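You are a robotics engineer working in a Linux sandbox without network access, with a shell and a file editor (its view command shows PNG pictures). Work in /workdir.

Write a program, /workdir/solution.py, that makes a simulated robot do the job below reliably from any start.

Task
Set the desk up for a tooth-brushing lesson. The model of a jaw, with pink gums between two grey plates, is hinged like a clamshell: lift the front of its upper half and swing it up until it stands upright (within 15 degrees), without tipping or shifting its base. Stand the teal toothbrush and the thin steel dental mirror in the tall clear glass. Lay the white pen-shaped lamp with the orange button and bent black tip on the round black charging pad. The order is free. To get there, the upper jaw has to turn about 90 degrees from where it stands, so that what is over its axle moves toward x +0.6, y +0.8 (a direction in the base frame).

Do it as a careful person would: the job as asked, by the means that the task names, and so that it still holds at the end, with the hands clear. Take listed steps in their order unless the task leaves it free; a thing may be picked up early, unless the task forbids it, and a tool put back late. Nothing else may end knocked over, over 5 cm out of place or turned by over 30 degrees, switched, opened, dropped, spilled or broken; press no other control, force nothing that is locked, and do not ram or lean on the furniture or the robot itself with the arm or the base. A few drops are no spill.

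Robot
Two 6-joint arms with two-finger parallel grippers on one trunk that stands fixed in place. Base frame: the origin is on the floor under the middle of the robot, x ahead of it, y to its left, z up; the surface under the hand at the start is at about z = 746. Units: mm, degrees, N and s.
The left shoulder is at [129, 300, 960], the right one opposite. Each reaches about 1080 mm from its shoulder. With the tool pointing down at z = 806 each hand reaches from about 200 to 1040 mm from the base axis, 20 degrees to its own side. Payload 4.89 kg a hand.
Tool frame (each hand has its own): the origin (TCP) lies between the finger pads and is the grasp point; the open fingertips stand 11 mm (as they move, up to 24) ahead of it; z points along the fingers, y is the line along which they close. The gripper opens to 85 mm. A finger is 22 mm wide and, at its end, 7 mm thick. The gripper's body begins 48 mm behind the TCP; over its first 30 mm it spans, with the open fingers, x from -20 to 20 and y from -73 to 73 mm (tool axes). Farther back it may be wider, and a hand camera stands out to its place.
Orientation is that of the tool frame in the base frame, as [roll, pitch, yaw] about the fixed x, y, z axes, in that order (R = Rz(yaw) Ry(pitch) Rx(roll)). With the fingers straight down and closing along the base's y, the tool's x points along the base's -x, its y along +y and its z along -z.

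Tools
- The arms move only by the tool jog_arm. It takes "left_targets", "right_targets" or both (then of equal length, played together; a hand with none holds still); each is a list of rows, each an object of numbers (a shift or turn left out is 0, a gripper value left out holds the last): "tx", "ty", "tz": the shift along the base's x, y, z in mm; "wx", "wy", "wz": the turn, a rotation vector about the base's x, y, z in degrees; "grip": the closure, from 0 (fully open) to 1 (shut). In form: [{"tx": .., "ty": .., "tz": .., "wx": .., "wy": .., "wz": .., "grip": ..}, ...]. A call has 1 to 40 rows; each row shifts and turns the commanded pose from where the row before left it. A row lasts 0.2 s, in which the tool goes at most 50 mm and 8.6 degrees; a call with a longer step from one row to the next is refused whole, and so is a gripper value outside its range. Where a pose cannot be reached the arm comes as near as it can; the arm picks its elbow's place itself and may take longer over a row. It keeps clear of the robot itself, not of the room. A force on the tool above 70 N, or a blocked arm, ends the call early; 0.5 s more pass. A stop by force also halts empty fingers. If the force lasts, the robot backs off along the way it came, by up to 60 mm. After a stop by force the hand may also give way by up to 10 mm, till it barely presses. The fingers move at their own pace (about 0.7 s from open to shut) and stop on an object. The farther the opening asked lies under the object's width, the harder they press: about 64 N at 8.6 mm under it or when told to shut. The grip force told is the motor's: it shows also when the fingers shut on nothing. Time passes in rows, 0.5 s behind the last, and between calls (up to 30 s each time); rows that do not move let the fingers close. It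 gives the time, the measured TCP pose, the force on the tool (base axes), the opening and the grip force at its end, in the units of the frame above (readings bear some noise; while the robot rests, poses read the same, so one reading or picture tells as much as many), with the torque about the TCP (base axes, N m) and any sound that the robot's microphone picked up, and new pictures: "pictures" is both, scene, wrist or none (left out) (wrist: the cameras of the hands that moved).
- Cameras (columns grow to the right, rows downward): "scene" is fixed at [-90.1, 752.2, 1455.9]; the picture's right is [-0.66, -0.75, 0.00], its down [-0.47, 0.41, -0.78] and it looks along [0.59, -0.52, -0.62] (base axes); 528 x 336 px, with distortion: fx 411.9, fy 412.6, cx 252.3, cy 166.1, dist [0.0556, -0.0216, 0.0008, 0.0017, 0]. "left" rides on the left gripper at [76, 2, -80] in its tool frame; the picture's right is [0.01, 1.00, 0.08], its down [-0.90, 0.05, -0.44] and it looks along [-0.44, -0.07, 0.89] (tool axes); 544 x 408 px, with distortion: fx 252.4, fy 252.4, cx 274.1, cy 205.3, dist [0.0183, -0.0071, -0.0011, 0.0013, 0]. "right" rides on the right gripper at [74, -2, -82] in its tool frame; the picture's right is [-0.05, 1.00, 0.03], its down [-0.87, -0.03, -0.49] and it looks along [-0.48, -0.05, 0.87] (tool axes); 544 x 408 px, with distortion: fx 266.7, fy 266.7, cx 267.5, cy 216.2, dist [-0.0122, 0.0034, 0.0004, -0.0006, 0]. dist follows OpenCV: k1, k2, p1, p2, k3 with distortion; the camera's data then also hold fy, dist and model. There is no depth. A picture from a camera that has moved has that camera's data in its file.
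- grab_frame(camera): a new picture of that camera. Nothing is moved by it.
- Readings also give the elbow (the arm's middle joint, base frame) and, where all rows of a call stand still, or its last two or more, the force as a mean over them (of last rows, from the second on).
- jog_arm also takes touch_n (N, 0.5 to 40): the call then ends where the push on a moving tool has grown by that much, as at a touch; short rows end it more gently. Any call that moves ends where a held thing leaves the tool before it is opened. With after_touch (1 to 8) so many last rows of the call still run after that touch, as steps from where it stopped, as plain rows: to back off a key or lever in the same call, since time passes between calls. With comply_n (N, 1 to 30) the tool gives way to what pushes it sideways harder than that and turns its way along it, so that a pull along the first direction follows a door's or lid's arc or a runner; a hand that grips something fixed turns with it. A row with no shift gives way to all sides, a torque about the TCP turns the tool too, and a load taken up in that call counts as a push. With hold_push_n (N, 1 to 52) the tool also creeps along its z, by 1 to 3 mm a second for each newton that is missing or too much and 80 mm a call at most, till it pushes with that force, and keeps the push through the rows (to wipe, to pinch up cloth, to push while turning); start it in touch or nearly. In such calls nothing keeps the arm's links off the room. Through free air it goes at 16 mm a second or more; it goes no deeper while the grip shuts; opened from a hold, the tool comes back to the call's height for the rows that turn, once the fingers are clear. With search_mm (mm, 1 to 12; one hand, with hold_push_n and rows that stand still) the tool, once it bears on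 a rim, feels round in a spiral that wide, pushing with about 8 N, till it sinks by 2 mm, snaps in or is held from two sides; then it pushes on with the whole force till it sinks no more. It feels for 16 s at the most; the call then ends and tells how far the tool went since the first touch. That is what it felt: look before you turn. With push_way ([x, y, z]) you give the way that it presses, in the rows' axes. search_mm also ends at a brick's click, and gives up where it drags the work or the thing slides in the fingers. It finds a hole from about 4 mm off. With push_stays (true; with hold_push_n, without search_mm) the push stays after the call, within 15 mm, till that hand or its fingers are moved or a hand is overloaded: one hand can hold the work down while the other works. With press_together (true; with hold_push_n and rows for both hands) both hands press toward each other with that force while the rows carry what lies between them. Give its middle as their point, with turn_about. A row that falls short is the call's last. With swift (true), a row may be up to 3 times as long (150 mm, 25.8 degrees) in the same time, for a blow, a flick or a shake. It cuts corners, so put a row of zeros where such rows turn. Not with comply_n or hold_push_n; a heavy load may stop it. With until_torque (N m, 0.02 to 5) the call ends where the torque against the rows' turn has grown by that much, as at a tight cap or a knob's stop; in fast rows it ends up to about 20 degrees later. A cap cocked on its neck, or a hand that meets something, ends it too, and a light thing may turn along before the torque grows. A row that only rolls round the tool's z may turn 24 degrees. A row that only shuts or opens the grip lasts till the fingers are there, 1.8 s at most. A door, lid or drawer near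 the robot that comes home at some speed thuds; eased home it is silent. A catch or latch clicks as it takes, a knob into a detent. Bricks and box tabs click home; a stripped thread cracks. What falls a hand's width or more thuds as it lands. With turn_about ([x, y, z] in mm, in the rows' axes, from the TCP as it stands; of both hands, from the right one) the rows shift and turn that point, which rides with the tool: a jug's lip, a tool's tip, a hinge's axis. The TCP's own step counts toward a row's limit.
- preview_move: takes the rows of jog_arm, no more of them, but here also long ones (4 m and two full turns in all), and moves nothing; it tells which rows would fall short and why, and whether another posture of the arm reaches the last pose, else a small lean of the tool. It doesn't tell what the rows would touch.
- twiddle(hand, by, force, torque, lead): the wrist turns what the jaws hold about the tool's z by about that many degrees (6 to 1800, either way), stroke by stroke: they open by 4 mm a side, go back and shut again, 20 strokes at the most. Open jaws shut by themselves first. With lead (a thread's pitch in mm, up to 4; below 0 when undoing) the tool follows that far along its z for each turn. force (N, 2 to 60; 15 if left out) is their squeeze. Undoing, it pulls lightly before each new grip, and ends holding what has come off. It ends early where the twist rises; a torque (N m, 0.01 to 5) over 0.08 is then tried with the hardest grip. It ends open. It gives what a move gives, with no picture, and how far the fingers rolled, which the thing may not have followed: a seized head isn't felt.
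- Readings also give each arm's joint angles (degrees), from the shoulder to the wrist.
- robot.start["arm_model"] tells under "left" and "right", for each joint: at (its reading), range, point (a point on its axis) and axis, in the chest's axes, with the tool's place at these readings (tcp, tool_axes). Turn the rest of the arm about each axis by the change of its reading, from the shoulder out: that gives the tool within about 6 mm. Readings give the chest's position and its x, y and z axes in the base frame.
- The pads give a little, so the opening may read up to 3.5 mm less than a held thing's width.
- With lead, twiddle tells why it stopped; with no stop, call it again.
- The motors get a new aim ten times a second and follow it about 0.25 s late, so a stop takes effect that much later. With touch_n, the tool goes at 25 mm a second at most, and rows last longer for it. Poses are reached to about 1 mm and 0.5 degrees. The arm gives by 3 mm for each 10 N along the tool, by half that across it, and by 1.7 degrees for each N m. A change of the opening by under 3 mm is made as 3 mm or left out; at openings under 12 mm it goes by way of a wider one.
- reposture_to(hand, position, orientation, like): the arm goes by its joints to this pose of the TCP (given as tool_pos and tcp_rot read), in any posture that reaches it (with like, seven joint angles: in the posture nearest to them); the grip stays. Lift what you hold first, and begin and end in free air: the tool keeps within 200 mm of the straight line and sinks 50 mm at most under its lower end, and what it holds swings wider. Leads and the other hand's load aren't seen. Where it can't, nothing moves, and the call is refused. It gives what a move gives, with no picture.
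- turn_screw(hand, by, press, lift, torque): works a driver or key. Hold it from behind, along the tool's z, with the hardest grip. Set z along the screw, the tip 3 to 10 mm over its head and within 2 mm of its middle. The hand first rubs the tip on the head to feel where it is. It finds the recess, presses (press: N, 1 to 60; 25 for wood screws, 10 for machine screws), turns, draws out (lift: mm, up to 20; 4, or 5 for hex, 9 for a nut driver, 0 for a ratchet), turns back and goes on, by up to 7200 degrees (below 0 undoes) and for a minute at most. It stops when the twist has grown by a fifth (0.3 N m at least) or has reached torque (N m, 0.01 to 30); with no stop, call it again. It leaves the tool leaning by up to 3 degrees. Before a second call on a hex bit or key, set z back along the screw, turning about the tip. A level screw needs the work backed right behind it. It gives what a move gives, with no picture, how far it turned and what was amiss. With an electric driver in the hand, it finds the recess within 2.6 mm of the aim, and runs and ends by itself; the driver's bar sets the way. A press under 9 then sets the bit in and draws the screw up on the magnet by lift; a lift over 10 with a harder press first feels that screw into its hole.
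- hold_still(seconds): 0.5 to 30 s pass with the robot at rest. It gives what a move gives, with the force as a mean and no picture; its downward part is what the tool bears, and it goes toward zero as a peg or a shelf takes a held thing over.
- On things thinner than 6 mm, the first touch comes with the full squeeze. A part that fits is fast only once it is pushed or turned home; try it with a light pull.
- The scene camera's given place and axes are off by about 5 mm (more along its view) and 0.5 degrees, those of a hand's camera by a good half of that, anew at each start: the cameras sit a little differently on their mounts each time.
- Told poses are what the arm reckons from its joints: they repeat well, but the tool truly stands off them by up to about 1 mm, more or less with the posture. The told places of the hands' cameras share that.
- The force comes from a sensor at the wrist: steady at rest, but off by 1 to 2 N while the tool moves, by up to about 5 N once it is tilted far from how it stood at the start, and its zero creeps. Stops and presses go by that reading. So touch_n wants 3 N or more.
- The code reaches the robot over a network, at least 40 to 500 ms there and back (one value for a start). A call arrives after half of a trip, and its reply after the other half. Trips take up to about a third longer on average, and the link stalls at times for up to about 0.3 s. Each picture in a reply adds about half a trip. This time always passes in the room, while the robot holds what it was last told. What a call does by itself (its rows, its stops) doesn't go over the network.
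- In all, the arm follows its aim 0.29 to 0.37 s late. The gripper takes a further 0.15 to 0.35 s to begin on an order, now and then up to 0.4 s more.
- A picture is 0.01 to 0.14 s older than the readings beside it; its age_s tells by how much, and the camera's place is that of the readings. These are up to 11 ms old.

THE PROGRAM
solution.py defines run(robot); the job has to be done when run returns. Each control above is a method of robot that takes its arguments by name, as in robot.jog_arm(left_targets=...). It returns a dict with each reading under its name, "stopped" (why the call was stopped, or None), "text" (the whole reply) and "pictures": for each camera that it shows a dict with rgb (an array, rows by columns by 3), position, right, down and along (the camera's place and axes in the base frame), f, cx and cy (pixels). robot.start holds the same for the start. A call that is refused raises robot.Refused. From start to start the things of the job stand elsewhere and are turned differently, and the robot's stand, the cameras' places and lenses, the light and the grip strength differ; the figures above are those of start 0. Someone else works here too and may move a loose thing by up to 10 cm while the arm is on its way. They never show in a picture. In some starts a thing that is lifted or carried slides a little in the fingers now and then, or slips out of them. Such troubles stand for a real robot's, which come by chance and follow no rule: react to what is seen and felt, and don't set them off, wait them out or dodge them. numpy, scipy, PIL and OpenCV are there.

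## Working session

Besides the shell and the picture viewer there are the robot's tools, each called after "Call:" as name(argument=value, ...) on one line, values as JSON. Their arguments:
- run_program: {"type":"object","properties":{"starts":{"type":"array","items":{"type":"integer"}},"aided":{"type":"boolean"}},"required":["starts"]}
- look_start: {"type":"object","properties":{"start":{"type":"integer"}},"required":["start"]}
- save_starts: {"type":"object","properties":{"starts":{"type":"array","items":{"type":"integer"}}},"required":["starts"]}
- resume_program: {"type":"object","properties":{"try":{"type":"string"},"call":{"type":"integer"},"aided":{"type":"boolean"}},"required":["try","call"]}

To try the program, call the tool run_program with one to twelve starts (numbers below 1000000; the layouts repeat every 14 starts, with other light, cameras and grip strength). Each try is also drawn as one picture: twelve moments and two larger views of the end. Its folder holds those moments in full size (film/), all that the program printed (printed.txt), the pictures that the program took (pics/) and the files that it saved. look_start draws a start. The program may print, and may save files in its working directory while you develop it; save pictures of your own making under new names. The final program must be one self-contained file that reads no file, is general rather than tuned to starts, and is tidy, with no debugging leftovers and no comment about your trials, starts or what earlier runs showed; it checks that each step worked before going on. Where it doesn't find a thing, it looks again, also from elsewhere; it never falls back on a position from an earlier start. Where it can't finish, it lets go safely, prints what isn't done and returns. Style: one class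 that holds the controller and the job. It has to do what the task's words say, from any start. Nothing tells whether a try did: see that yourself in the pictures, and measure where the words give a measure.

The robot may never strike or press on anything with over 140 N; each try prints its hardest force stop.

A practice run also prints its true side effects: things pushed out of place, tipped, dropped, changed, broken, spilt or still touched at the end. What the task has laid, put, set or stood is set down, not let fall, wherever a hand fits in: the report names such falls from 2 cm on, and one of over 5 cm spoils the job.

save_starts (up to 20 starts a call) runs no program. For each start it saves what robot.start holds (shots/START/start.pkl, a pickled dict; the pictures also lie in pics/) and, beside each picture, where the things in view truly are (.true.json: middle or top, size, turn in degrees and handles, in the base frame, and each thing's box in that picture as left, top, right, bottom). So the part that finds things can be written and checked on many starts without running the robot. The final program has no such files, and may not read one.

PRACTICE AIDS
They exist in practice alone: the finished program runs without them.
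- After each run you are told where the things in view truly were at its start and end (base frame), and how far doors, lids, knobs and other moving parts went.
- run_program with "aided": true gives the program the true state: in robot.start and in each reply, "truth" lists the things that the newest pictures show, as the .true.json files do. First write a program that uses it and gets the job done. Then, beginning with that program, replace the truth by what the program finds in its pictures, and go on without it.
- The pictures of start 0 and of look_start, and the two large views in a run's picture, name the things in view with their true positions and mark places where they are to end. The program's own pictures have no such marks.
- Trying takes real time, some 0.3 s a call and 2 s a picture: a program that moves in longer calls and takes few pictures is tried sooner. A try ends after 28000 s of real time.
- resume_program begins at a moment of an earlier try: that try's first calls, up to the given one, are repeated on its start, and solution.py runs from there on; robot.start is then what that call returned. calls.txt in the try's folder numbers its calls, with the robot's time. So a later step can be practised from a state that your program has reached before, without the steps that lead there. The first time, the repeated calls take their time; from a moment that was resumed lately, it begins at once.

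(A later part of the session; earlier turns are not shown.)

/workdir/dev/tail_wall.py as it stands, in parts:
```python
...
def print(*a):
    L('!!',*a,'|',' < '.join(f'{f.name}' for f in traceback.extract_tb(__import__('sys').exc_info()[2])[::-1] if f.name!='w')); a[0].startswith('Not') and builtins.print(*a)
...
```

Call:
run_program(starts=[80,81,82,83,84,85,86,87,88,89,90,91])

```text
start 80: the program ran to its end; ended at 498 s after 224 calls; force stops 0; side effects: none; picture: runs/032_start80/film.png
truly, at the start (base frame, mm): upper jaw middle [479.0, 149.0, 790.0], turned to -0.0 degrees (shut 0.0, open 95.0); toothbrush middle [459.0, 280.0, 750.0], turned -52.0 degrees; tall glass middle [656.0, 90.0, 812.0], turned -85.0 degrees; mouth mirror middle [562.0, 492.0, 750.0], turned 58.0 degrees; curing light middle [453.0, -21.0, 753.0], turned -134.0 degrees; charging pad top [487.0, -194.0, 754.0], turned -97.0 degrees; microwave start button middle [638.0, 744.0, 952.0], slid to -0.0 (shut 0.0, open 2.0); microwave stop button middle [643.0, 788.0, 952.0], slid to -0.0 (shut 0.0, open 2.0); curing light button middle [457.0, -23.0, 766.0], slid to -0.0 (shut 0.0, open 2.0); sterilising start button middle [804.0, 368.0, 850.0], slid to -0.0 (shut 0.0, open 2.0); instrument tray middle [529.0, 494.0, 749.0], turned 153.0 degrees; cement capsule middle [616.0, 353.0, 749.0], turned -162.0 degrees; charging pad middle [487.0, -194.0, 748.0], turned -97.0 degrees; mixing time dial middle [743.0, 264.0, 812.0], turned to -50.0 degrees (shut -50.0, open 50.0); jaw model middle [487.0, 145.0, 767.0], turned -122.0 degrees; sterilising box drawer middle [813.0, 462.0, 767.0], slid to 0.0 (shut 0.0, open 125.0)
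truly, at the end (base frame, mm): upper jaw middle [519.0, 124.0, 838.0], turned to 83.2 degrees (shut 0.0, open 95.0); toothbrush middle [667.0, 86.0, 841.0], turned -132.0 degrees; tall glass middle [656.0, 90.0, 812.0], turned -85.0 degrees; mouth mirror middle [641.0, 98.0, 826.0], turned 134.0 degrees; curing light middle [473.0, -200.0, 765.0], turned -134.0 degrees; charging pad top [487.0, -195.0, 754.0], turned -97.0 degrees; bath lid middle [458.0, -463.0, 938.0], turned -97.0 degrees; microwave door middle [685.0, 1007.0, 1053.0], turned to 0.0 degrees (shut 0.0, open 100.0); ultrasonic bath middle [458.0, -463.0, 832.0], turned -97.0 degrees; curing light button middle [476.0, -202.0, 778.0], slid to -0.0 (shut 0.0, open 2.0); charging pad middle [487.0, -195.0, 748.0], turned -97.0 degrees; ultrasonic bath timer knob middle [358.0, -485.0, 774.0], turned to 0.0 degrees (shut 0.0, open 270.0)
truly, parts that move: upper jaw turns from 0 (shut) to 95 (open) degrees: -0 at the start, -0 to 83.2 on the way, 83.2 at the end; microwave start button slides from 0 (shut) to 2 (open) mm: -0 at the start, -0 to -0 on the way, -0 at the end; microwave stop button slides from 0 (shut) to 2 (open) mm: -0 at the start, -0 to -0 on the way, -0 at the end; curing light button slides from 0 (shut) to 2 (open) mm: -0 at the start, -0 to -0 on the way, -0 at the end; sterilising start button slides from 0 (shut) to 2 (open) mm: -0 at the start, -0 to -0 on the way, -0 at the end; mixing time dial turns from -50 (shut) to 50 (open) degrees: -50 at the start, -50 to -50 on the way, -50 at the end; sterilising box drawer slides from 0 (shut) to 125 (open) mm: 0 at the start, 0 to 0 on the way, 0 at the end; mixer start button slides from 0 (shut) to 2 (open) mm: -0 at the start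, -0 to -0 on the way, -0 at the end

start 81: the program ran to its end; ended at 408 s after 213 calls; force stops 0; side effects: none; picture: runs/032_start81/film.png
truly, at the start (base frame, mm): upper jaw middle [496.0, 152.0, 794.0], turned to -0.0 degrees (shut 0.0, open 95.0); toothbrush middle [421.0, 248.0, 754.0], turned -105.0 degrees; tall glass middle [719.0, 12.0, 817.0], turned 157.0 degrees; mouth mirror middle [546.0, 510.0, 754.0], turned 80.0 degrees; curing light middle [535.0, 64.0, 758.0], turned -3.0 degrees; charging pad top [501.0, -196.0, 758.0], turned -96.0 degrees; microwave time dial middle [628.0, 768.0, 1063.0], turned to 0.0 degrees (shut 0.0, open 330.0); microwave start button middle [635.0, 745.0, 956.0], slid to -0.0 (shut 0.0, open 2.0); microwave stop button middle [639.0, 789.0, 956.0], slid to -0.0 (shut 0.0, open 2.0); sterilising start button middle [808.0, 372.0, 854.0], slid to -0.0 (shut 0.0, open 2.0); instrument tray middle [517.0, 516.0, 754.0], turned 167.0 degrees; curing light button middle [534.0, 68.0, 770.0], slid to -0.0 (shut 0.0, open 2.0)
truly, at the end (base frame, mm): upper jaw middle [549.0, 157.0, 843.0], turned to 85.2 degrees (shut 0.0, open 95.0); toothbrush middle [716.0, 7.0, 846.0], turned 148.0 degrees; tall glass middle [719.0, 12.0, 817.0], turned 157.0 degrees; mouth mirror middle [710.0, 19.0, 831.0], turned -66.0 degrees; curing light middle [510.0, -178.0, 769.0], turned 72.0 degrees; charging pad top [501.0, -196.0, 758.0], turned -96.0 degrees; bath lid middle [477.0, -465.0, 942.0], turned -96.0 degrees; ultrasonic bath middle [477.0, -465.0, 837.0], turned -96.0 degrees; curing light button middle [506.0, -177.0, 782.0], slid to -0.0 (shut 0.0, open 2.0); charging pad middle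 [501.0, -196.0, 752.0], turned -96.0 degrees; ultrasonic bath timer knob middle [378.0, -489.0, 779.0], turned to 0.0 degrees (shut 0.0, open 270.0)
truly, parts that move: upper jaw turns from 0 (shut) to 95 (open) degrees: -0 at the start, -0 to 85.4 on the way, 85.2 at the end; microwave time dial turns from 0 (shut) to 330 (open) degrees: 0 at the start, 0 to 0 on the way, 0 at the end; microwave start button slides from 0 (shut) to 2 (open) mm: -0 at the start, -0 to -0 on the way, -0 at the end; microwave stop button slides from 0 (shut) to 2 (open) mm: -0 at the start, -0 to -0 on the way, -0 at the end; sterilising start button slides from 0 (shut) to 2 (open) mm: -0 at the start, -0 to -0 on the way, -0 at the end; curing light button slides from 0 (shut) to 2 (open) mm: -0 at the start, -0 to -0 on the way, -0 at the end; mixing time dial turns from -50 (shut) to 50 (open) degrees: -50 at the start, -50 to -50 on the way, -50 at the end; sterilising box drawer slides from 0 (shut) to 125 (open) mm: 0 at the start, 0 to 0 on the way, 0 at the end

start 82: the program ran to its end; ended at 410 s after 218 calls; force stops 0; side effects: none; picture: runs/032_start82/film.png
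truly, at the start (base frame, mm): upper jaw middle [413.0, 182.0, 805.0], turned to -0.0 degrees (shut 0.0, open 95.0); toothbrush middle [412.0, 294.0, 765.0], turned -155.0 degrees; tall glass middle [641.0, 47.0, 827.0], turned -51.0 degrees; mouth mirror middle [410.0, 525.0, 765.0], turned 86.0 degrees; curing light middle [480.0, 37.0, 768.0], turned 164.0 degrees; charging pad top [483.0, -151.0, 769.0], turned -87.0 degrees; sterilising start button middle [705.0, 455.0, 865.0], slid to -0.0 (shut 0.0, open 2.0); microwave time dial middle [471.0, 821.0, 1074.0], turned to 0.0 degrees (shut 0.0, open 330.0); microwave start button middle [481.0, 800.0, 966.0], slid to -0.0 (shut 0.0, open 2.0); mixing time dial middle [662.0, 343.0, 827.0], turned to -50.0 degrees (shut -50.0, open 50.0); instrument sterilising box middle [751.0, 552.0, 810.0], turned -87.0 degrees; sterilising box drawer middle [699.0, 550.0, 782.0], slid to 0.0 (shut 0.0, open 125.0); microwave stop button middle [479.0, 844.0, 966.0], slid to -0.0 (shut 0.0, open 2.0); capsule mixer hood middle [754.0, 302.0, 871.0], turned to -0.0 degrees (shut 0.0, open 85.0); instrument sterilising box plug middle [907.0, 559.0, 957.0], turned -87.0 degrees; cement capsule middle [538.0, 392.0, 764.0], turned -169.0 degrees
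truly, at the end (base frame, mm): upper jaw middle [462.0, 202.0, 853.0], turned to 88.2 degrees (shut 0.0, open 95.0); toothbrush middle [651.0, 42.0, 856.0], turned -30.0 degrees; tall glass middle [641.0, 47.0, 827.0], turned -51.0 degrees; mouth mirror middle [628.0, 58.0, 841.0], turned 144.0 degrees; curing light middle [473.0, -163.0, 780.0], turned -107.0 degrees; charging pad top [483.0, -151.0, 769.0], turned -87.0 degrees; bath lid middle [497.0, -420.0, 953.0], turned -87.0 degrees; ultrasonic bath middle [497.0, -420.0, 847.0], turned -87.0 degrees; jaw model middle [423.0, 187.0, 782.0], turned -68.0 degrees; curing light button middle [477.0, -163.0, 792.0], slid to -0.0 (shut 0.0, open 2.0); cement capsule middle [511.0, 273.0, 764.0], turned -141.0 degrees; mixing time dial middle [662.0, 343.0, 827.0], turned to -50.0 degrees (shut -50.0, open 50.0); mixer start button middle [670.0, 248.0, 822.0], slid to -0.0 (shut 0.0, open 2.0); cement capsule middle [539.0, 360.0, 764.0], turned -169.0 degrees; ultrasonic bath timer knob middle [402.0, -458.0, 789.0], turned to 0.0 degrees (shut 0.0, open 270.0); cement capsule middle [581.0, 322.0, 764.0], turned -175.0 degrees
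truly, parts that move: upper jaw turns from 0 (shut) to 95 (open) degrees: -0 at the start, -0 to 88.2 on the way, 88.2 at the end; sterilising start button slides from 0 (shut) to 2 (open) mm: -0 at the start, -0 to -0 on the way, -0 at the end; microwave time dial turns from 0 (shut) to 330 (open) degrees: 0 at the start, 0 to 0 on the way, 0 at the end; microwave start button slides from 0 (shut) to 2 (open) mm: -0 at the start, -0 to -0 on the way, -0 at the end; mixing time dial turns from -50 (shut) to 50 (open) degrees: -50 at the start, -50 to -50 on the way, -50 at the end; sterilising box drawer slides from 0 (shut) to 125 (open) mm: 0 at the start, 0 to 0 on the way, 0 at the end; microwave stop button slides from 0 (shut) to 2 (open) mm: -0 at the start, -0 to -0 on the way, -0 at the end; capsule mixer hood turns from 0 (shut) to 85 (open) degrees: -0 at the start, -0 to -0 on the way, -0 at the end

start 83: the program ran to its end; ended at 444 s after 213 calls; force stops 0; side effects: none; picture: runs/032_start83/film.png
truly, at the start (base frame, mm): upper jaw middle [480.0, 180.0, 805.0], turned to -0.0 degrees (shut 0.0, open 95.0); toothbrush middle [426.0, 339.0, 764.0], turned -166.0 degrees; tall glass middle [566.0, 34.0, 827.0], turned -111.0 degrees; mouth mirror middle [509.0, 529.0, 764.0], turned -110.0 degrees; curing light middle [424.0, -34.0, 768.0], turned -12.0 degrees; charging pad top [500.0, -171.0, 768.0], turned -94.0 degrees; curing light button middle [423.0, -30.0, 781.0], slid to -0.0 (shut 0.0, open 2.0); microwave time dial middle [604.0, 795.0, 1073.0], turned to 0.0 degrees (shut 0.0, open 330.0); sterilising start button middle [793.0, 404.0, 865.0], slid to -0.0 (shut 0.0, open 2.0); microwave start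 button middle [611.0, 773.0, 966.0], slid to -0.0 (shut 0.0, open 2.0); charging pad middle [500.0, -171.0, 763.0], turned -94.0 degrees; jaw model middle [487.0, 175.0, 782.0], turned -122.0 degrees; mixing time dial middle [737.0, 298.0, 827.0], turned to -50.0 degrees (shut -50.0, open 50.0); cement capsule middle [619.0, 362.0, 764.0], turned -176.0 degrees; cement capsule middle [587.0, 208.0, 764.0], turned 144.0 degrees; capsule mixer hood middle [823.0, 246.0, 871.0], turned to -0.0 degrees (shut 0.0, open 85.0)
truly, at the end (base frame, mm): upper jaw middle [520.0, 155.0, 853.0], turned to 83.0 degrees (shut 0.0, open 95.0); toothbrush middle [565.0, 30.0, 856.0], turned 143.0 degrees; tall glass middle [566.0, 34.0, 827.0], turned -111.0 degrees; mouth mirror middle [562.0, 45.0, 841.0], turned 122.0 degrees; curing light middle [518.0, -174.0, 779.0], turned -11.0 degrees; charging pad top [500.0, -171.0, 768.0], turned -94.0 degrees; bath lid middle [482.0, -440.0, 952.0], turned -94.0 degrees; microwave time dial middle [604.0, 795.0, 1073.0], turned to 0.0 degrees (shut 0.0, open 330.0); ultrasonic bath middle [482.0, -440.0, 847.0], turned -94.0 degrees; instrument tray middle [491.0, 536.0, 764.0], turned 167.0 degrees; curing light button middle [518.0, -170.0, 792.0], slid to -0.0 (shut 0.0, open 2.0); charging pad middle [500.0, -171.0, 763.0], turned -94.0 degrees; cement capsule middle [619.0, 362.0, 764.0], turned -176.0 degrees
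truly, parts that move: upper jaw turns from 0 (shut) to 95 (open) degrees: -0 at the start, -0 to 83 on the way, 83 at the end; curing light button slides from 0 (shut) to 2 (open) mm: -0 at the start, -0 to -0 on the way, -0 at the end; microwave time dial turns from 0 (shut) to 330 (open) degrees: 0 at the start, 0 to 0 on the way, 0 at the end; sterilising start button slides from 0 (shut) to 2 (open) mm: -0 at the start, -0 to -0 on the way, -0 at the end; microwave start button slides from 0 (shut) to 2 (open) mm: -0 at the start, -0 to -0 on the way, -0 at the end; mixing time dial turns from -50 (shut) to 50 (open) degrees: -50 at the start, -50 to -50 on the way, -50 at the end; capsule mixer hood turns from 0 (shut) to 85 (open) degrees: -0 at the start, -0 to -0 on the way, -0 at the end; sterilising box drawer slides from 0 (shut) to 125 (open) mm: 0 at the start, 0 to 0 on the way, 0 at the end

start 84: the program ran to its end; ended at 474 s after 215 calls; force stops 0; side effects: none; picture: runs/032_start84/film.png
truly, at the start (base frame, mm): upper jaw middle [460.0, 198.0, 793.0], turned to -0.0 degrees (shut 0.0, open 95.0); toothbrush middle [406.0, 385.0, 753.0], turned 156.0 degrees; tall glass middle [639.0, 174.0, 816.0], turned 39.0 degrees; mouth mirror middle [433.0, 570.0, 753.0], turned 96.0 degrees; curing light middle [611.0, 65.0, 757.0], turned -3.0 degrees; charging pad top [539.0, -119.0, 757.0], turned -84.0 degrees; microwave time dial middle [477.0, 851.0, 1062.0], turned to 0.0 degrees (shut 0.0, open 330.0); microwave start button middle [488.0, 830.0, 955.0], slid to -0.0 (shut 0.0, open 2.0); sterilising start button middle [730.0, 497.0, 853.0], slid to -0.0 (shut 0.0, open 2.0); microwave stop button middle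 [484.0, 873.0, 955.0], slid to -0.0 (shut 0.0, open 2.0); curing light button middle [610.0, 69.0, 769.0], slid to -0.0 (shut 0.0, open 2.0); cement capsule middle [585.0, 471.0, 753.0], turned 147.0 degrees; mixing time dial middle [693.0, 383.0, 815.0], turned to -50.0 degrees (shut -50.0, open 50.0); instrument tray middle [406.0, 581.0, 753.0], turned -162.0 degrees; cement capsule middle [524.0, 394.0, 753.0], turned 159.0 degrees; charging pad middle [539.0, -119.0, 751.0], turned -84.0 degrees
truly, at the end (base frame, mm): upper jaw middle [491.0, 240.0, 842.0], turned to 87.0 degrees (shut 0.0, open 95.0); toothbrush middle [642.0, 170.0, 845.0], turned 142.0 degrees; tall glass middle [639.0, 174.0, 816.0], turned 39.0 degrees; mouth mirror middle [628.0, 185.0, 829.0], turned 112.0 degrees; curing light middle [543.0, -137.0, 768.0], turned -63.0 degrees; charging pad top [539.0, -120.0, 757.0], turned -85.0 degrees; bath lid middle [568.0, -388.0, 941.0], turned -84.0 degrees; ultrasonic bath middle [568.0, -388.0, 836.0], turned -84.0 degrees; jaw model middle [466.0, 208.0, 771.0], turned -37.0 degrees; curing light button middle [546.0, -134.0, 781.0], slid to -0.0 (shut 0.0, open 2.0); ultrasonic bath timer knob middle [475.0, -431.0, 778.0], turned to 0.0 degrees (shut 0.0, open 270.0); cement capsule middle [569.0, 297.0, 753.0], turned -168.0 degrees; cement capsule middle [524.0, 394.0, 753.0], turned 159.0 degrees; mixer start button middle [706.0, 289.0, 810.0], slid to -0.0 (shut 0.0, open 2.0); mixing time dial middle [693.0, 383.0, 815.0], turned to -50.0 degrees (shut -50.0, open 50.0); charging pad middle [539.0, -120.0, 751.0], turned -85.0 degrees
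truly, parts that move: upper jaw turns from 0 (shut) to 95 (open) degrees: -0 at the start, -0 to 87 on the way, 87 at the end; microwave time dial turns from 0 (shut) to 330 (open) degrees: 0 at the start, 0 to 0 on the way, 0 at the end; microwave start button slides from 0 (shut) to 2 (open) mm: -0 at the start, -0 to -0 on the way, -0 at the end; sterilising start button slides from 0 (shut) to 2 (open) mm: -0 at the start, -0 to -0 on the way, -0 at the end; microwave stop button slides from 0 (shut) to 2 (open) mm: -0 at the start, -0 to -0 on the way, -0 at the end; curing light button slides from 0 (shut) to 2 (open) mm: -0 at the start, -0 to -0 on the way, -0 at the end; mixing time dial turns from -50 (shut) to 50 (open) degrees: -50 at the start, -50 to -50 on the way, -50 at the end; sterilising box drawer slides from 0 (shut) to 125 (open) mm: 0 at the start, 0 to 0 on the way, 0 at the end

start 85: the program ran to its end; ended at 420 s after 213 calls; force stops 0; side effects: none; picture: runs/032_start85/film.png
truly, at the start (base frame, mm): upper jaw middle [487.0, 156.0, 792.0], turned to -0.0 degrees (shut 0.0, open 95.0); toothbrush middle [470.0, 285.0, 752.0], turned 159.0 degrees; tall glass middle [568.0, 25.0, 815.0], turned 164.0 degrees; mouth mirror middle [519.0, 515.0, 752.0], turned 84.0 degrees; curing light middle [483.0, 0.0, 755.0], turned -103.0 degrees; charging pad top [508.0, -194.0, 756.0], turned -94.0 degrees; curing light button middle [487.0, 1.0, 768.0], slid to -0.0 (shut 0.0, open 2.0); charging pad middle [508.0, -194.0, 750.0], turned -94.0 degrees; sterilising start button middle [799.0, 382.0, 852.0], slid to -0.0 (shut 0.0, open 2.0); mixing time dial middle [743.0, 276.0, 814.0], turned to -50.0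 degrees (shut -50.0, open 50.0); bath lid middle [491.0, -464.0, 940.0], turned -94.0 degrees; cement capsule middle [572.0, 302.0, 751.0], turned 170.0 degrees; cement capsule middle [625.0, 339.0, 751.0], turned -176.0 degrees; capsule mixer hood middle [829.0, 224.0, 859.0], turned to -0.0 degrees (shut 0.0, open 85.0); cement capsule middle [677.0, 317.0, 751.0], turned -146.0 degrees; wax heat dial middle [759.0, 35.0, 771.0], turned to 0.0 degrees (shut 0.0, open 120.0)
truly, at the end (base frame, mm): upper jaw middle [536.0, 151.0, 841.0], turned to 91.8 degrees (shut 0.0, open 95.0); toothbrush middle [570.0, 21.0, 844.0], turned -29.0 degrees; tall glass middle [568.0, 25.0, 815.0], turned 164.0 degrees; mouth mirror middle [564.0, 35.0, 828.0], turned 119.0 degrees; curing light middle [512.0, -176.0, 767.0], turned 92.0 degrees; charging pad top [508.0, -194.0, 756.0], turned -94.0 degrees; bath lid middle [491.0, -464.0, 940.0], turned -94.0 degrees; instrument tray middle [496.0, 507.0, 751.0], turned 170.0 degrees; cement capsule middle [572.0, 302.0, 751.0], turned 170.0 degrees; ultrasonic bath middle [491.0, -464.0, 834.0], turned -94.0 degrees; cement capsule middle [625.0, 339.0, 751.0], turned -176.0 degrees
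truly, parts that move: upper jaw turns from 0 (shut) to 95 (open) degrees: -0 at the start, -0 to 91.9 on the way, 91.8 at the end; curing light button slides from 0 (shut) to 2 (open) mm: -0 at the start, -0 to -0 on the way, -0 at the end; sterilising start button slides from 0 (shut) to 2 (open) mm: -0 at the start, -0 to -0 on the way, -0 at the end; mixing time dial turns from -50 (shut) to 50 (open) degrees: -50 at the start, -50 to -50 on the way, -50 at the end; capsule mixer hood turns from 0 (shut) to 85 (open) degrees: -0 at the start, -0 to -0 on the way, -0 at the end; wax heat dial turns from 0 (shut) to 120 (open) degrees: 0 at the start, 0 to 0 on the way, 0 at the end; mixer start button slides from 0 (shut) to 2 (open) mm: -0 at the start, -0 to -0 on the way, -0 at the end; sterilising box drawer slides from 0 (shut) to 125 (open) mm: 0 at the start, 0 to 0 on the way, 0 at the end

start 86: the program ran to its end; ended at 408 s after 209 calls; force stops 0; side effects: none; picture: runs/032_start86/film.png
truly, at the start (base frame, mm): upper jaw middle [458.0, 146.0, 801.0], turned to -0.0 degrees (shut 0.0, open 95.0); toothbrush middle [385.0, 199.0, 761.0], turned 91.0 degrees; tall glass middle [381.0, 35.0, 823.0], turned 36.0 degrees; mouth mirror middle [479.0, 505.0, 761.0], turned 77.0 degrees; curing light middle [556.0, 56.0, 764.0], turned -7.0 degrees; charging pad top [478.0, -196.0, 765.0], turned -94.0 degrees; sterilising start button middle [769.0, 380.0, 861.0], slid to -0.0 (shut 0.0, open 2.0); cement capsule middle [595.0, 337.0, 760.0], turned -176.0 degrees; mixing time dial middle [713.0, 273.0, 823.0], turned to -50.0 degrees (shut -50.0, open 50.0); curing light button middle [556.0, 60.0, 777.0], slid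 to -0.0 (shut 0.0, open 2.0); instrument tray middle [468.0, 495.0, 760.0], turned 176.0 degrees; cement capsule middle [541.0, 259.0, 760.0], turned -177.0 degrees; cement capsule middle [615.0, 289.0, 760.0], turned -126.0 degrees; jaw model middle [466.0, 145.0, 778.0], turned -94.0 degrees; capsule mixer hood middle [799.0, 222.0, 867.0], turned to -0.0 degrees (shut 0.0, open 85.0); charging pad middle [478.0, -196.0, 759.0], turned -94.0 degrees
truly, at the end (base frame, mm): upper jaw middle [507.0, 142.0, 849.0], turned to 92.1 degrees (shut 0.0, open 95.0); toothbrush middle [375.0, 29.0, 852.0], turned 50.0 degrees; tall glass middle [381.0, 35.0, 823.0], turned 36.0 degrees; mouth mirror middle [378.0, 42.0, 836.0], turned -176.0 degrees; curing light middle [488.0, -178.0, 776.0], turned 68.0 degrees; charging pad top [478.0, -196.0, 765.0], turned -94.0 degrees; bath lid middle [461.0, -466.0, 949.0], turned -94.0 degrees; ultrasonic bath middle [461.0, -466.0, 843.0], turned -94.0 degrees; curing light button middle [484.0, -178.0, 789.0], slid to -0.0 (shut 0.0, open 2.0); charging pad middle [478.0, -196.0, 759.0], turned -94.0 degrees; ultrasonic bath timer knob middle [363.0, -493.0, 785.0], turned to 0.0 degrees (shut 0.0, open 270.0)
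truly, parts that move: upper jaw turns from 0 (shut) to 95 (open) degrees: -0 at the start, -0 to 92.1 on the way, 92.1 at the end; sterilising start button slides from 0 (shut) to 2 (open) mm: -0 at the start, -0 to -0 on the way, -0 at the end; mixing time dial turns from -50 (shut) to 50 (open) degrees: -50 at the start, -50 to -50 on the way, -50 at the end; curing light button slides from 0 (shut) to 2 (open) mm: -0 at the start, -0 to -0 on the way, -0 at the end; capsule mixer hood turns from 0 (shut) to 85 (open) degrees: -0 at the start, -0 to -0 on the way, -0 at the end; sterilising box drawer slides from 0 (shut) to 125 (open) mm: 0 at the start, 0 to 0 on the way, 0 at the end; mixer start button slides from 0 (shut) to 2 (open) mm: -0 at the start, -0 to -0 on the way, -0 at the end; wax heat dial turns from 0 (shut) to 120 (open) degrees: 0 at the start, 0 to 0 on the way, 0 at the end

start 87: the program ran to its end; ended at 464 s after 235 calls; force stops 0; side effects: none; picture: runs/032_start87/film.png
truly, at the start (base frame, mm): upper jaw middle [483.0, 150.0, 793.0], turned to -0.0 degrees (shut 0.0, open 95.0); toothbrush middle [492.0, 310.0, 752.0], turned 136.0 degrees; tall glass middle [510.0, 44.0, 815.0], turned -129.0 degrees; mouth mirror middle [508.0, 515.0, 752.0], turned -102.0 degrees; curing light middle [383.0, -26.0, 756.0], turned -85.0 degrees; charging pad top [513.0, -185.0, 756.0], turned -94.0 degrees; microwave time dial middle [606.0, 783.0, 1061.0], turned to 0.0 degrees (shut 0.0, open 330.0); curing light button middle [387.0, -24.0, 769.0], slid to -0.0 (shut 0.0, open 2.0); cement capsule middle [566.0, 337.0, 752.0], turned -116.0 degrees; sterilising start button middle [799.0, 393.0, 853.0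], slid to -0.0 (shut 0.0, open 2.0); microwave start button middle [613.0, 760.0, 954.0], slid to -0.0 (shut 0.0, open 2.0); cement capsule middle [626.0, 349.0, 752.0], turned -176.0 degrees; mixing time dial middle [744.0, 287.0, 815.0], turned to -50.0 degrees (shut -50.0, open 50.0); instrument tray middle [498.0, 530.0, 752.0], turned 170.0 degrees; cement capsule middle [610.0, 263.0, 752.0], turned -139.0 degrees
truly, at the end (base frame, mm): upper jaw middle [532.0, 157.0, 841.0], turned to 91.5 degrees (shut 0.0, open 95.0); toothbrush middle [514.0, 37.0, 844.0], turned 141.0 degrees; tall glass middle [511.0, 44.0, 815.0], turned -129.0 degrees; mouth mirror middle [512.0, 54.0, 829.0], turned 13.0 degrees; curing light middle [506.0, -199.0, 767.0], turned -101.0 degrees; charging pad top [513.0, -185.0, 756.0], turned -94.0 degrees; bath lid middle [498.0, -455.0, 940.0], turned -94.0 degrees; microwave time dial middle [606.0, 783.0, 1061.0], turned to 0.0 degrees (shut 0.0, open 330.0); ultrasonic bath middle [498.0, -455.0, 835.0], turned -94.0 degrees; curing light button middle [510.0, -199.0, 780.0], slid to -0.0 (shut 0.0, open 2.0); ultrasonic bath timer knob middle [400.0, -482.0, 777.0], turned to 0.0 degrees (shut 0.0, open 270.0); charging pad middle [513.0, -185.0, 751.0], turned -94.0 degrees
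truly, parts that move: upper jaw turns from 0 (shut) to 95 (open) degrees: -0 at the start, -0 to 91.5 on the way, 91.5 at the end; microwave time dial turns from 0 (shut) to 330 (open) degrees: 0 at the start, 0 to 0 on the way, 0 at the end; curing light button slides from 0 (shut) to 2 (open) mm: -0 at the start, -0 to -0 on the way, -0 at the end; sterilising start button slides from 0 (shut) to 2 (open) mm: -0 at the start, -0 to -0 on the way, -0 at the end; microwave start button slides from 0 (shut) to 2 (open) mm: -0 at the start, -0 to -0 on the way, -0 at the end; mixing time dial turns from -50 (shut) to 50 (open) degrees: -50 at the start, -50 to -50 on the way, -50 at the end; sterilising box drawer slides from 0 (shut) to 125 (open) mm: 0 at the start, 0 to 0 on the way, 0 at the end; mixer start button slides from 0 (shut) to 2 (open) mm: -0 at the start, -0 to -0 on the way, -0 at the end
Setback: the lamp is no longer where it was

start 88: the program ran to its end; ended at 513 s after 251 calls; force stops 0; side effects: none; picture: runs/032_start88/film.png
truly, at the start (base frame, mm): upper jaw middle [842.0, -437.0, 802.0], turned to -0.0 degrees (shut 0.0, open 95.0); toothbrush middle [933.0, -337.0, 762.0], turned -3.0 degrees; tall glass middle [899.0, -681.0, 824.0], turned -41.0 degrees; mouth mirror middle [1096.0, -253.0, 762.0], turned 38.0 degrees; curing light middle [713.0, -581.0, 765.0], turned -29.0 degrees; charging pad top [602.0, -699.0, 766.0], turned -140.0 degrees; bath lid middle [397.0, -875.0, 950.0], turned -140.0 degrees
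truly, at the end (base frame, mm): upper jaw middle [846.0, -487.0, 850.0], turned to 92.2 degrees (shut 0.0, open 95.0); toothbrush middle [898.0, -687.0, 853.0], turned 89.0 degrees; tall glass middle [899.0, -681.0, 824.0], turned -41.0 degrees; mouth mirror middle [897.0, -665.0, 838.0], turned 103.0 degrees; curing light middle [586.0, -708.0, 777.0], turned -134.0 degrees; charging pad top [602.0, -699.0, 766.0], turned -140.0 degrees; bath lid middle [397.0, -875.0, 950.0], turned -140.0 degrees; curing light button middle [589.0, -710.0, 789.0], slid to -0.0 (shut 0.0, open 2.0); ultrasonic bath middle [397.0, -875.0, 844.0], turned -140.0 degrees; charging pad middle [602.0, -699.0, 760.0], turned -140.0 degrees; ultrasonic bath timer knob middle [309.0, -823.0, 786.0], turned to 0.0 degrees (shut 0.0, open 270.0)
truly, parts that move: upper jaw turns from 0 (shut) to 95 (open) degrees: -0 at the start, -0 to 92.2 on the way, 92.2 at the end; curing light button slides from 0 (shut) to 2 (open) mm: -0 at the start, -0 to -0 on the way, -0 at the end; wax heat dial turns from 0 (shut) to 120 (open) degrees: 0 at the start, 0 to 0 on the way, 0 at the end; mixer start button slides from 0 (shut) to 2 (open) mm: -0 at the start, -0 to -0 on the way, -0 at the end; mixing time dial turns from -50 (shut) to 50 (open) degrees: -50 at the start, -50 to -50 on the way, -50 at the end; capsule mixer hood turns from 0 (shut) to 85 (open) degrees: -0 at the start, -0 to -0 on the way, -0 at the end; sterilising start button slides from 0 (shut) to 2 (open) mm: -0 at the start, -0 to -0 on the way, -0 at the end; sterilising box drawer slides from 0 (shut) to 125 (open) mm: 0 at the start, 0 to 0 on the way, 0 at the end

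start 89: the program ran to its end; ended at 466 s after 234 calls; force stops 0; side effects: none; picture: runs/032_start89/film.png
truly, at the start (base frame, mm): upper jaw middle [485.0, 127.0, 793.0], turned to -0.0 degrees (shut 0.0, open 95.0); toothbrush middle [497.0, 320.0, 753.0], turned 0.0 degrees; tall glass middle [663.0, 136.0, 815.0], turned 176.0 degrees; mouth mirror middle [545.0, 456.0, 753.0], turned 98.0 degrees; curing light middle [482.0, 25.0, 756.0], turned 16.0 degrees; charging pad top [498.0, -212.0, 757.0], turned -96.0 degrees; microwave time dial middle [629.0, 751.0, 1062.0], turned to 0.0 degrees (shut 0.0, open 330.0); microwave start button middle [636.0, 728.0, 955.0], slid to -0.0 (shut 0.0, open 2.0); microwave stop button middle [640.0, 772.0, 955.0], slid to -0.0 (shut 0.0, open 2.0); instrument tray middle [515.0, 477.0, 752.0], turned 175.0 degrees; curing light button middle [480.0, 28.0, 769.0], slid to -0.0 (shut 0.0, open 2.0); sterilising start button middle [807.0, 354.0, 853.0], slid to -0.0 (shut 0.0, open 2.0); cement capsule middle [632.0, 317.0, 752.0], turned -178.0 degrees; charging pad middle [498.0, -212.0, 751.0], turned -96.0 degrees; cement capsule middle [575.0, 261.0, 752.0], turned -117.0 degrees; cement capsule middle [644.0, 285.0, 752.0], turned -179.0 degrees
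truly, at the end (base frame, mm): upper jaw middle [523.0, 157.0, 841.0], turned to 83.3 degrees (shut 0.0, open 95.0); toothbrush middle [670.0, 137.0, 844.0], turned -29.0 degrees; tall glass middle [663.0, 136.0, 815.0], turned 176.0 degrees; mouth mirror middle [654.0, 136.0, 829.0], turned -62.0 degrees; curing light middle [499.0, -229.0, 768.0], turned -73.0 degrees; charging pad top [498.0, -212.0, 757.0], turned -96.0 degrees; microwave time dial middle [629.0, 751.0, 1062.0], turned to 0.0 degrees (shut 0.0, open 330.0); bath lid middle [472.0, -481.0, 941.0], turned -96.0 degrees; curing light button middle [503.0, -226.0, 781.0], slid to -0.0 (shut 0.0, open 2.0); ultrasonic bath middle [472.0, -481.0, 835.0], turned -96.0 degrees; charging pad middle [498.0, -212.0, 751.0], turned -96.0 degrees
truly, parts that move: upper jaw turns from 0 (shut) to 95 (open) degrees: -0 at the start, -0 to 83.3 on the way, 83.3 at the end; microwave time dial turns from 0 (shut) to 330 (open) degrees: 0 at the start, 0 to 0 on the way, 0 at the end; microwave start button slides from 0 (shut) to 2 (open) mm: -0 at the start, -0 to -0 on the way, -0 at the end; microwave stop button slides from 0 (shut) to 2 (open) mm: -0 at the start, -0 to -0 on the way, -0 at the end; curing light button slides from 0 (shut) to 2 (open) mm: -0 at the start, -0 to -0 on the way, -0 at the end; sterilising start button slides from 0 (shut) to 2 (open) mm: -0 at the start, -0 to -0 on the way, -0 at the end; mixing time dial turns from -50 (shut) to 50 (open) degrees: -50 at the start, -50 to -50 on the way, -50 at the end; sterilising box drawer slides from 0 (shut) to 125 (open) mm: 0 at the start, 0 to 0 on the way, 0 at the end
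Setback: stopped in row 6 (right hand): the held thing left the tool; the commanded pose is now the measured one

start 90: the program ran to its end; ended at 497 s after 240 calls; force stops 0; side effects: none; picture: runs/032_start90/film.png
truly, at the start (base frame, mm): upper jaw middle [450.0, 233.0, 807.0], turned to -0.0 degrees (shut 0.0, open 95.0); toothbrush middle [345.0, 325.0, 767.0], turned 91.0 degrees; tall glass middle [561.0, 73.0, 829.0], turned -131.0 degrees; mouth mirror middle [425.0, 599.0, 767.0], turned 110.0 degrees; curing light middle [445.0, 138.0, 770.0], turned 8.0 degrees; charging pad top [512.0, -108.0, 771.0], turned -86.0 degrees; curing light button middle [443.0, 141.0, 783.0], slid to -0.0 (shut 0.0, open 2.0); cement capsule middle [493.0, 439.0, 766.0], turned -151.0 degrees; sterilising start button middle [714.0, 504.0, 867.0], slid to -0.0 (shut 0.0, open 2.0); microwave time dial middle [468.0, 863.0, 1076.0], turned to 0.0 degrees (shut 0.0, open 330.0); cement capsule middle [549.0, 436.0, 766.0], turned -168.0 degrees; microwave start button middle [479.0, 842.0, 968.0], slid to -0.0 (shut 0.0, open 2.0); instrument tray middle [397.0, 604.0, 766.0], turned -173.0 degrees; cement capsule middle [509.0, 365.0, 766.0], turned 169.0 degrees; mixing time dial middle [675.0, 391.0, 829.0], turned to -50.0 degrees (shut -50.0, open 50.0); charging pad middle [512.0, -108.0, 765.0], turned -86.0 degrees
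truly, at the end (base frame, mm): upper jaw middle [496.0, 235.0, 855.0], turned to 85.0 degrees (shut 0.0, open 95.0); toothbrush middle [566.0, 65.0, 858.0], turned 60.0 degrees; tall glass middle [561.0, 73.0, 829.0], turned -131.0 degrees; mouth mirror middle [557.0, 87.0, 843.0], turned 108.0 degrees; curing light middle [513.0, -124.0, 782.0], turned -67.0 degrees; charging pad top [512.0, -108.0, 771.0], turned -86.0 degrees; bath lid middle [535.0, -377.0, 955.0], turned -86.0 degrees; jaw model middle [457.0, 233.0, 784.0], turned -87.0 degrees; cement capsule middle [509.0, 365.0, 766.0], turned 169.0 degrees; mixer start button middle [686.0, 297.0, 824.0], slid to -0.0 (shut 0.0, open 2.0); mixing time dial middle [675.0, 391.0, 829.0], turned to -50.0 degrees (shut -50.0, open 50.0); cement capsule middle [493.0, 439.0, 766.0], turned -151.0 degrees; cement capsule middle [616.0, 322.0, 766.0], turned -141.0 degrees; cement capsule middle [549.0, 436.0, 766.0], turned -168.0 degrees; capsule mixer hood middle [768.0, 353.0, 873.0], turned to -0.0 degrees (shut 0.0, open 85.0); ultrasonic bath middle [535.0, -377.0, 849.0], turned -86.0 degrees
truly, parts that move: upper jaw turns from 0 (shut) to 95 (open) degrees: -0 at the start, -0 to 85 on the way, 85 at the end; curing light button slides from 0 (shut) to 2 (open) mm: -0 at the start, -0 to -0 on the way, -0 at the end; sterilising start button slides from 0 (shut) to 2 (open) mm: -0 at the start, -0 to -0 on the way, -0 at the end; microwave time dial turns from 0 (shut) to 330 (open) degrees: 0 at the start, 0 to 0 on the way, 0 at the end; microwave start button slides from 0 (shut) to 2 (open) mm: -0 at the start, -0 to -0 on the way, -0 at the end; mixing time dial turns from -50 (shut) to 50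 (open) degrees: -50 at the start, -50 to -50 on the way, -50 at the end; mixer start button slides from 0 (shut) to 2 (open) mm: -0 at the start, -0 to -0 on the way, -0 at the end; capsule mixer hood turns from 0 (shut) to 85 (open) degrees: -0 at the start, -0 to -0 on the way, -0 at the end
Setback: the toothbrush is no longer where it was

start 91: the program ran to its end; ended at 485 s after 225 calls; force stops 0; side effects: none; picture: runs/032_start91/film.png
truly, at the start (base frame, mm): upper jaw middle [470.0, 183.0, 791.0], turned to -0.0 degrees (shut 0.0, open 95.0); toothbrush middle [383.0, 275.0, 750.0], turned -94.0 degrees; tall glass middle [660.0, 13.0, 813.0], turned -130.0 degrees; mouth mirror middle [485.0, 574.0, 750.0], turned 85.0 degrees; curing light middle [577.0, 86.0, 754.0], turned -87.0 degrees; charging pad top [493.0, -156.0, 754.0], turned -92.0 degrees; microwave time dial middle [568.0, 813.0, 1059.0], turned to 0.0 degrees (shut 0.0, open 330.0); microwave start button middle [576.0, 791.0, 952.0], slid to -0.0 (shut 0.0, open 2.0); charging pad middle [493.0, -156.0, 749.0], turned -92.0 degrees; curing light button middle [581.0, 87.0, 767.0], slid to -0.0 (shut 0.0, open 2.0); sterilising start button middle [768.0, 428.0, 851.0], slid to -0.0 (shut 0.0, open 2.0); microwave stop button middle [578.0, 835.0, 952.0], slid to -0.0 (shut 0.0, open 2.0); jaw model middle [478.0, 180.0, 768.0], turned -109.0 degrees; bath lid middle [483.0, -426.0, 938.0], turned -92.0 degrees; cement capsule middle [583.0, 420.0, 750.0], turned 156.0 degrees; instrument tray middle [467.0, 564.0, 750.0], turned -178.0 degrees
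truly, at the end (base frame, mm): upper jaw middle [518.0, 166.0, 839.0], turned to 88.6 degrees (shut 0.0, open 95.0); toothbrush middle [663.0, 8.0, 842.0], turned 132.0 degrees; tall glass middle [660.0, 13.0, 813.0], turned -130.0 degrees; mouth mirror middle [654.0, 21.0, 827.0], turned 148.0 degrees; curing light middle [496.0, -134.0, 765.0], turned 78.0 degrees; charging pad top [493.0, -156.0, 754.0], turned -93.0 degrees; bath lid middle [483.0, -426.0, 938.0], turned -92.0 degrees; jaw model middle [478.0, 180.0, 768.0], turned -109.0 degrees; cement capsule middle [562.0, 318.0, 750.0], turned -144.0 degrees; cement capsule middle [581.0, 267.0, 750.0], turned -140.0 degrees; ultrasonic bath middle [483.0, -426.0, 833.0], turned -92.0 degrees; mixing time dial middle [715.0, 320.0, 813.0], turned to -50.0 degrees (shut -50.0, open 50.0); mixer start button middle [715.0, 225.0, 807.0], slid to -0.0 (shut 0.0, open 2.0)
truly, parts that move: upper jaw turns from 0 (shut) to 95 (open) degrees: -0 at the start, -0 to 88.6 on the way, 88.6 at the end; microwave time dial turns from 0 (shut) to 330 (open) degrees: 0 at the start, 0 to 0 on the way, 0 at the end; microwave start button slides from 0 (shut) to 2 (open) mm: -0 at the start, -0 to -0 on the way, -0 at the end; curing light button slides from 0 (shut) to 2 (open) mm: -0 at the start, -0 to -0 on the way, -0 at the end; sterilising start button slides from 0 (shut) to 2 (open) mm: -0 at the start, -0 to -0 on the way, -0 at the end; microwave stop button slides from 0 (shut) to 2 (open) mm: -0 at the start, -0 to -0 on the way, -0 at the end; mixing time dial turns from -50 (shut) to 50 (open) degrees: -50 at the start, -50 to -50 on the way, -50 at the end; mixer start button slides from 0 (shut) to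 2 (open) mm: -0 at the start, -0 to -0 on the way, -0 at the end
Setback: stopped in row 6 (left hand): the held thing left the tool; the commanded pose is now the measured one
```

View /workdir/runs/032_start89/film.png

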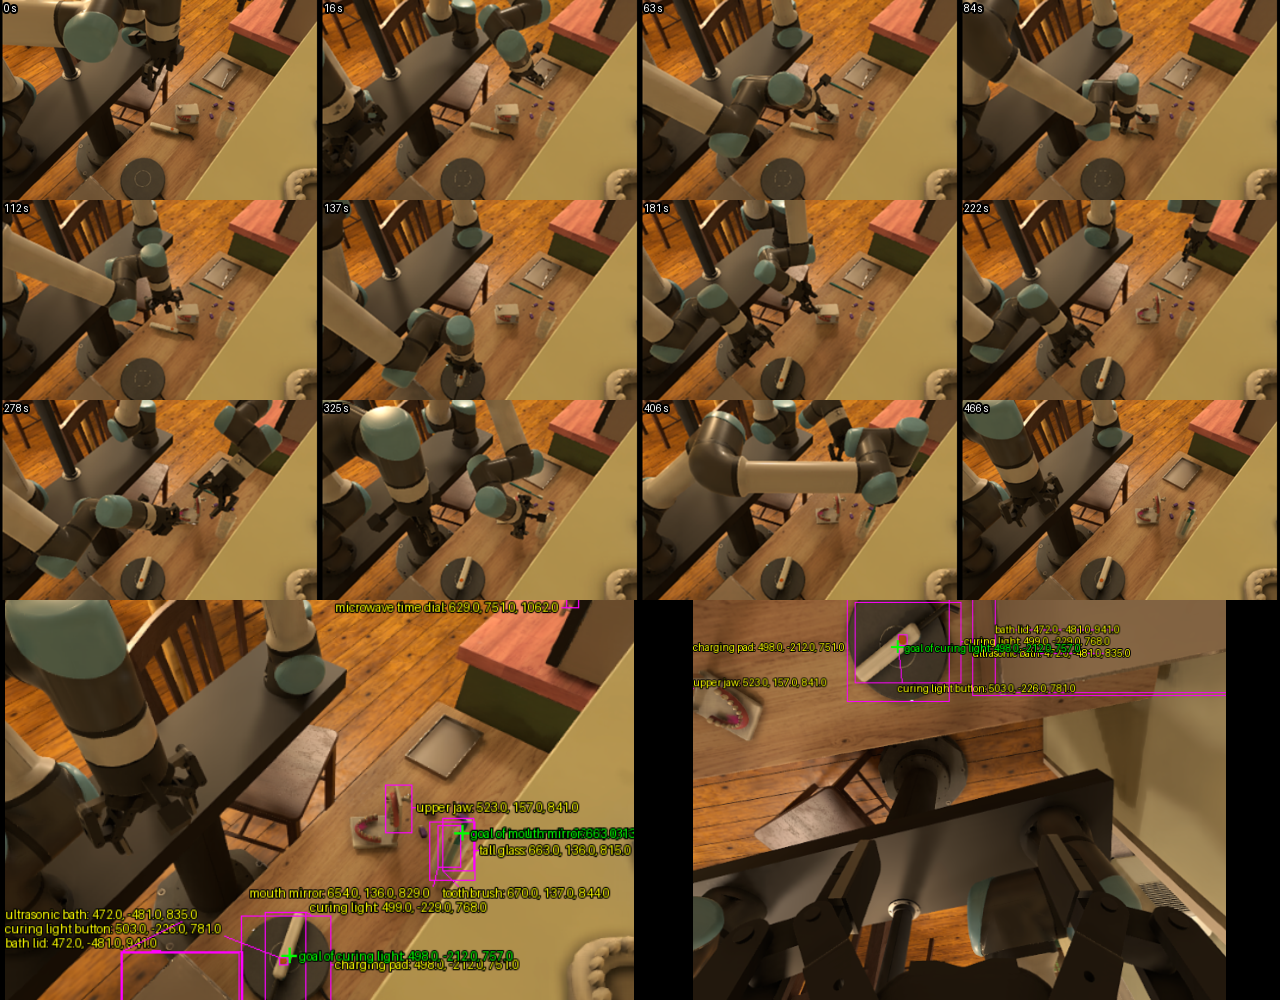

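View /workdir/runs/032_start91/film.png

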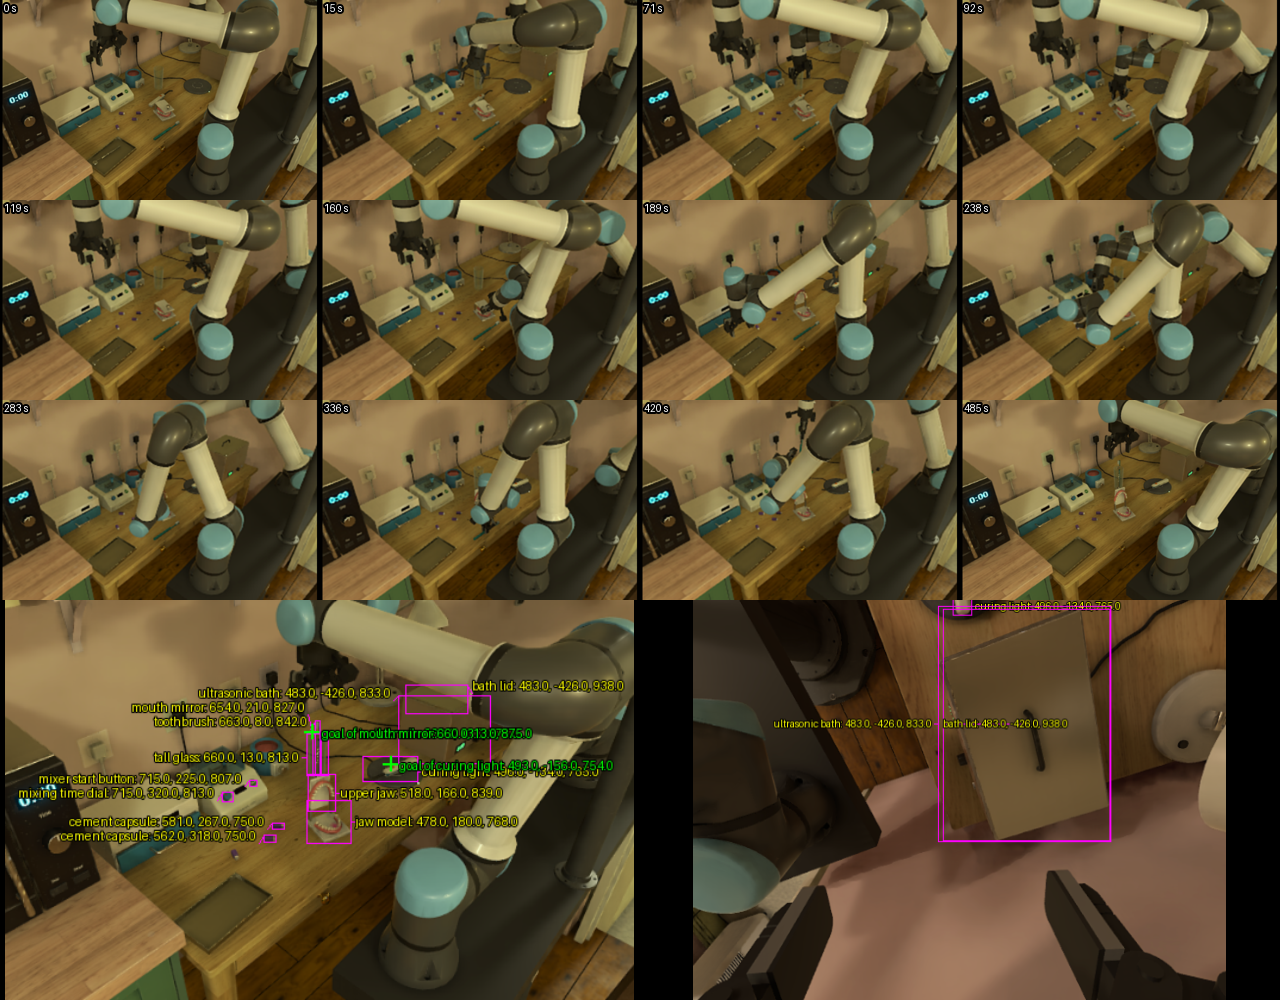

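```bash
cd /workdir && python - <<'E'
import numpy as np
D={80:((479,149),(519,124),83.2,-122),81:((496,152),(549,157),85.2,None),82:((413,182),(462,202),88.2,-68),83:((480,180),(520,155),83,-122),84:((460,198),(491,240),87,-37),85:((487,156),(536,151),91.8,-94),86:((458,146),(507,142),92.1,-94),87:((483,150),(532,157),91.5,None),88:((842,-437),(846,-487),92.2,-176),89:((485,127),(523,157),83.3,-53),90:((450,233),(496,235),85,-87),91:((470,183),(518,166),88.6,-109)}
for s,(a,b,ang,yaw) in D.items():
    d=np.subtract(b,a); u=d/np.linalg.norm(d) if yaw is None else np.array([np.cos(np.radians(yaw+90)),np.sin(np.radians(yaw+90))])
    t=np.radians(ang); print(s,np.round(np.linalg.norm(d-u*(50.3*(1-np.cos(t))+1.5*np.sin(t))),1),end='; ')
E
echo; cmp solution.py runs/032_start91/solution.py && echo same; tail -4 solution.py; grep -n '#' solution.py | grep -v -- '-----' | cut -c1-130; grep -c '^class ' solution.py; for s in 89 91; do python - <<E
import re
L=[l.split() for l in open('runs/032_start$s/calls.txt')]
print($s,[l[1] for l in L if l[-1]=='grab_frame'][9:])
E
done
```

```text
80 1.3; 81 5.6; 82 2.7; 83 1.5; 84 3.1; 85 4.4; 86 4.5; 87 3.6; 88 3.6; 89 2.7; 90 1.4; 91 0.6; 
same


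def run(robot):
    Lesson(robot).work()
21:# The arms and grippers.
27:# A long thing's frame lies on its axis, with x toward its head or tip and z up as it lies.
28:# It is picked up at one of its grips (x) with the fingers leaning sideways by one of its leans,
29:# and taken from the other hand at one of its side grips or by the head. The best come first.
45:# The jaw's frame lies on its hinge, with y along the hinge and x away from the teeth.
50:# The frames of the glass, the pad and the tray lie on the desk, under their middles.
56:# The desk's frame lies on its top under the pad's middle, with x toward the wall.
272:# An outline is rows of: point (3), tangent (3), bulge, kind (2), side. Seen from above, the thing
273:# lies left of the tangent. A bulge moves the point sideways as seen, onto the silhouette of a round
274:# body. Some edges show only on the side near the camera (side 1) or only on the far side (-1).
276:# Kinds of edge: the tint is higher or lower inside than outside, there is any edge, or there is none.
1
89 ['65.1', '71.1', '78.0', '104.9', '112.1', '119.5', '151.8', '162.0', '167.9', '171.1', '179.2', '205.5', '209.4', '213.8', '219.3', '225.3', '257.4', '257.6', '291.0', '291.1', '293.1', '293.3', '308.9', '309.1', '322.2', '325.4', '329.7', '334.0', '340.0', '345.9', '369.5', '369.6', '395.4', '395.6', '397.6', '397.7', '413.4', '413.6', '433.5', '437.0', '445.9', '450.6', '460.8']
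91 ['71.8', '75.1', '82.9', '127.2', '130.5', '136.7', '140.7', '149.8', '179.9', '184.4', '189.2', '192.6', '199.0', '226.2', '226.7', '258.8', '259.3', '262.1', '262.6', '280.1', '280.6', '296.7', '300.7', '305.3', '311.6', '317.6', '324.5', '347.4', '354.1', '360.8', '384.7', '385.2', '419.9', '420.4', '423.2', '423.8', '440.5', '441.1', '456.2', '465.4', '470.6', '474.7', '477.9']
```

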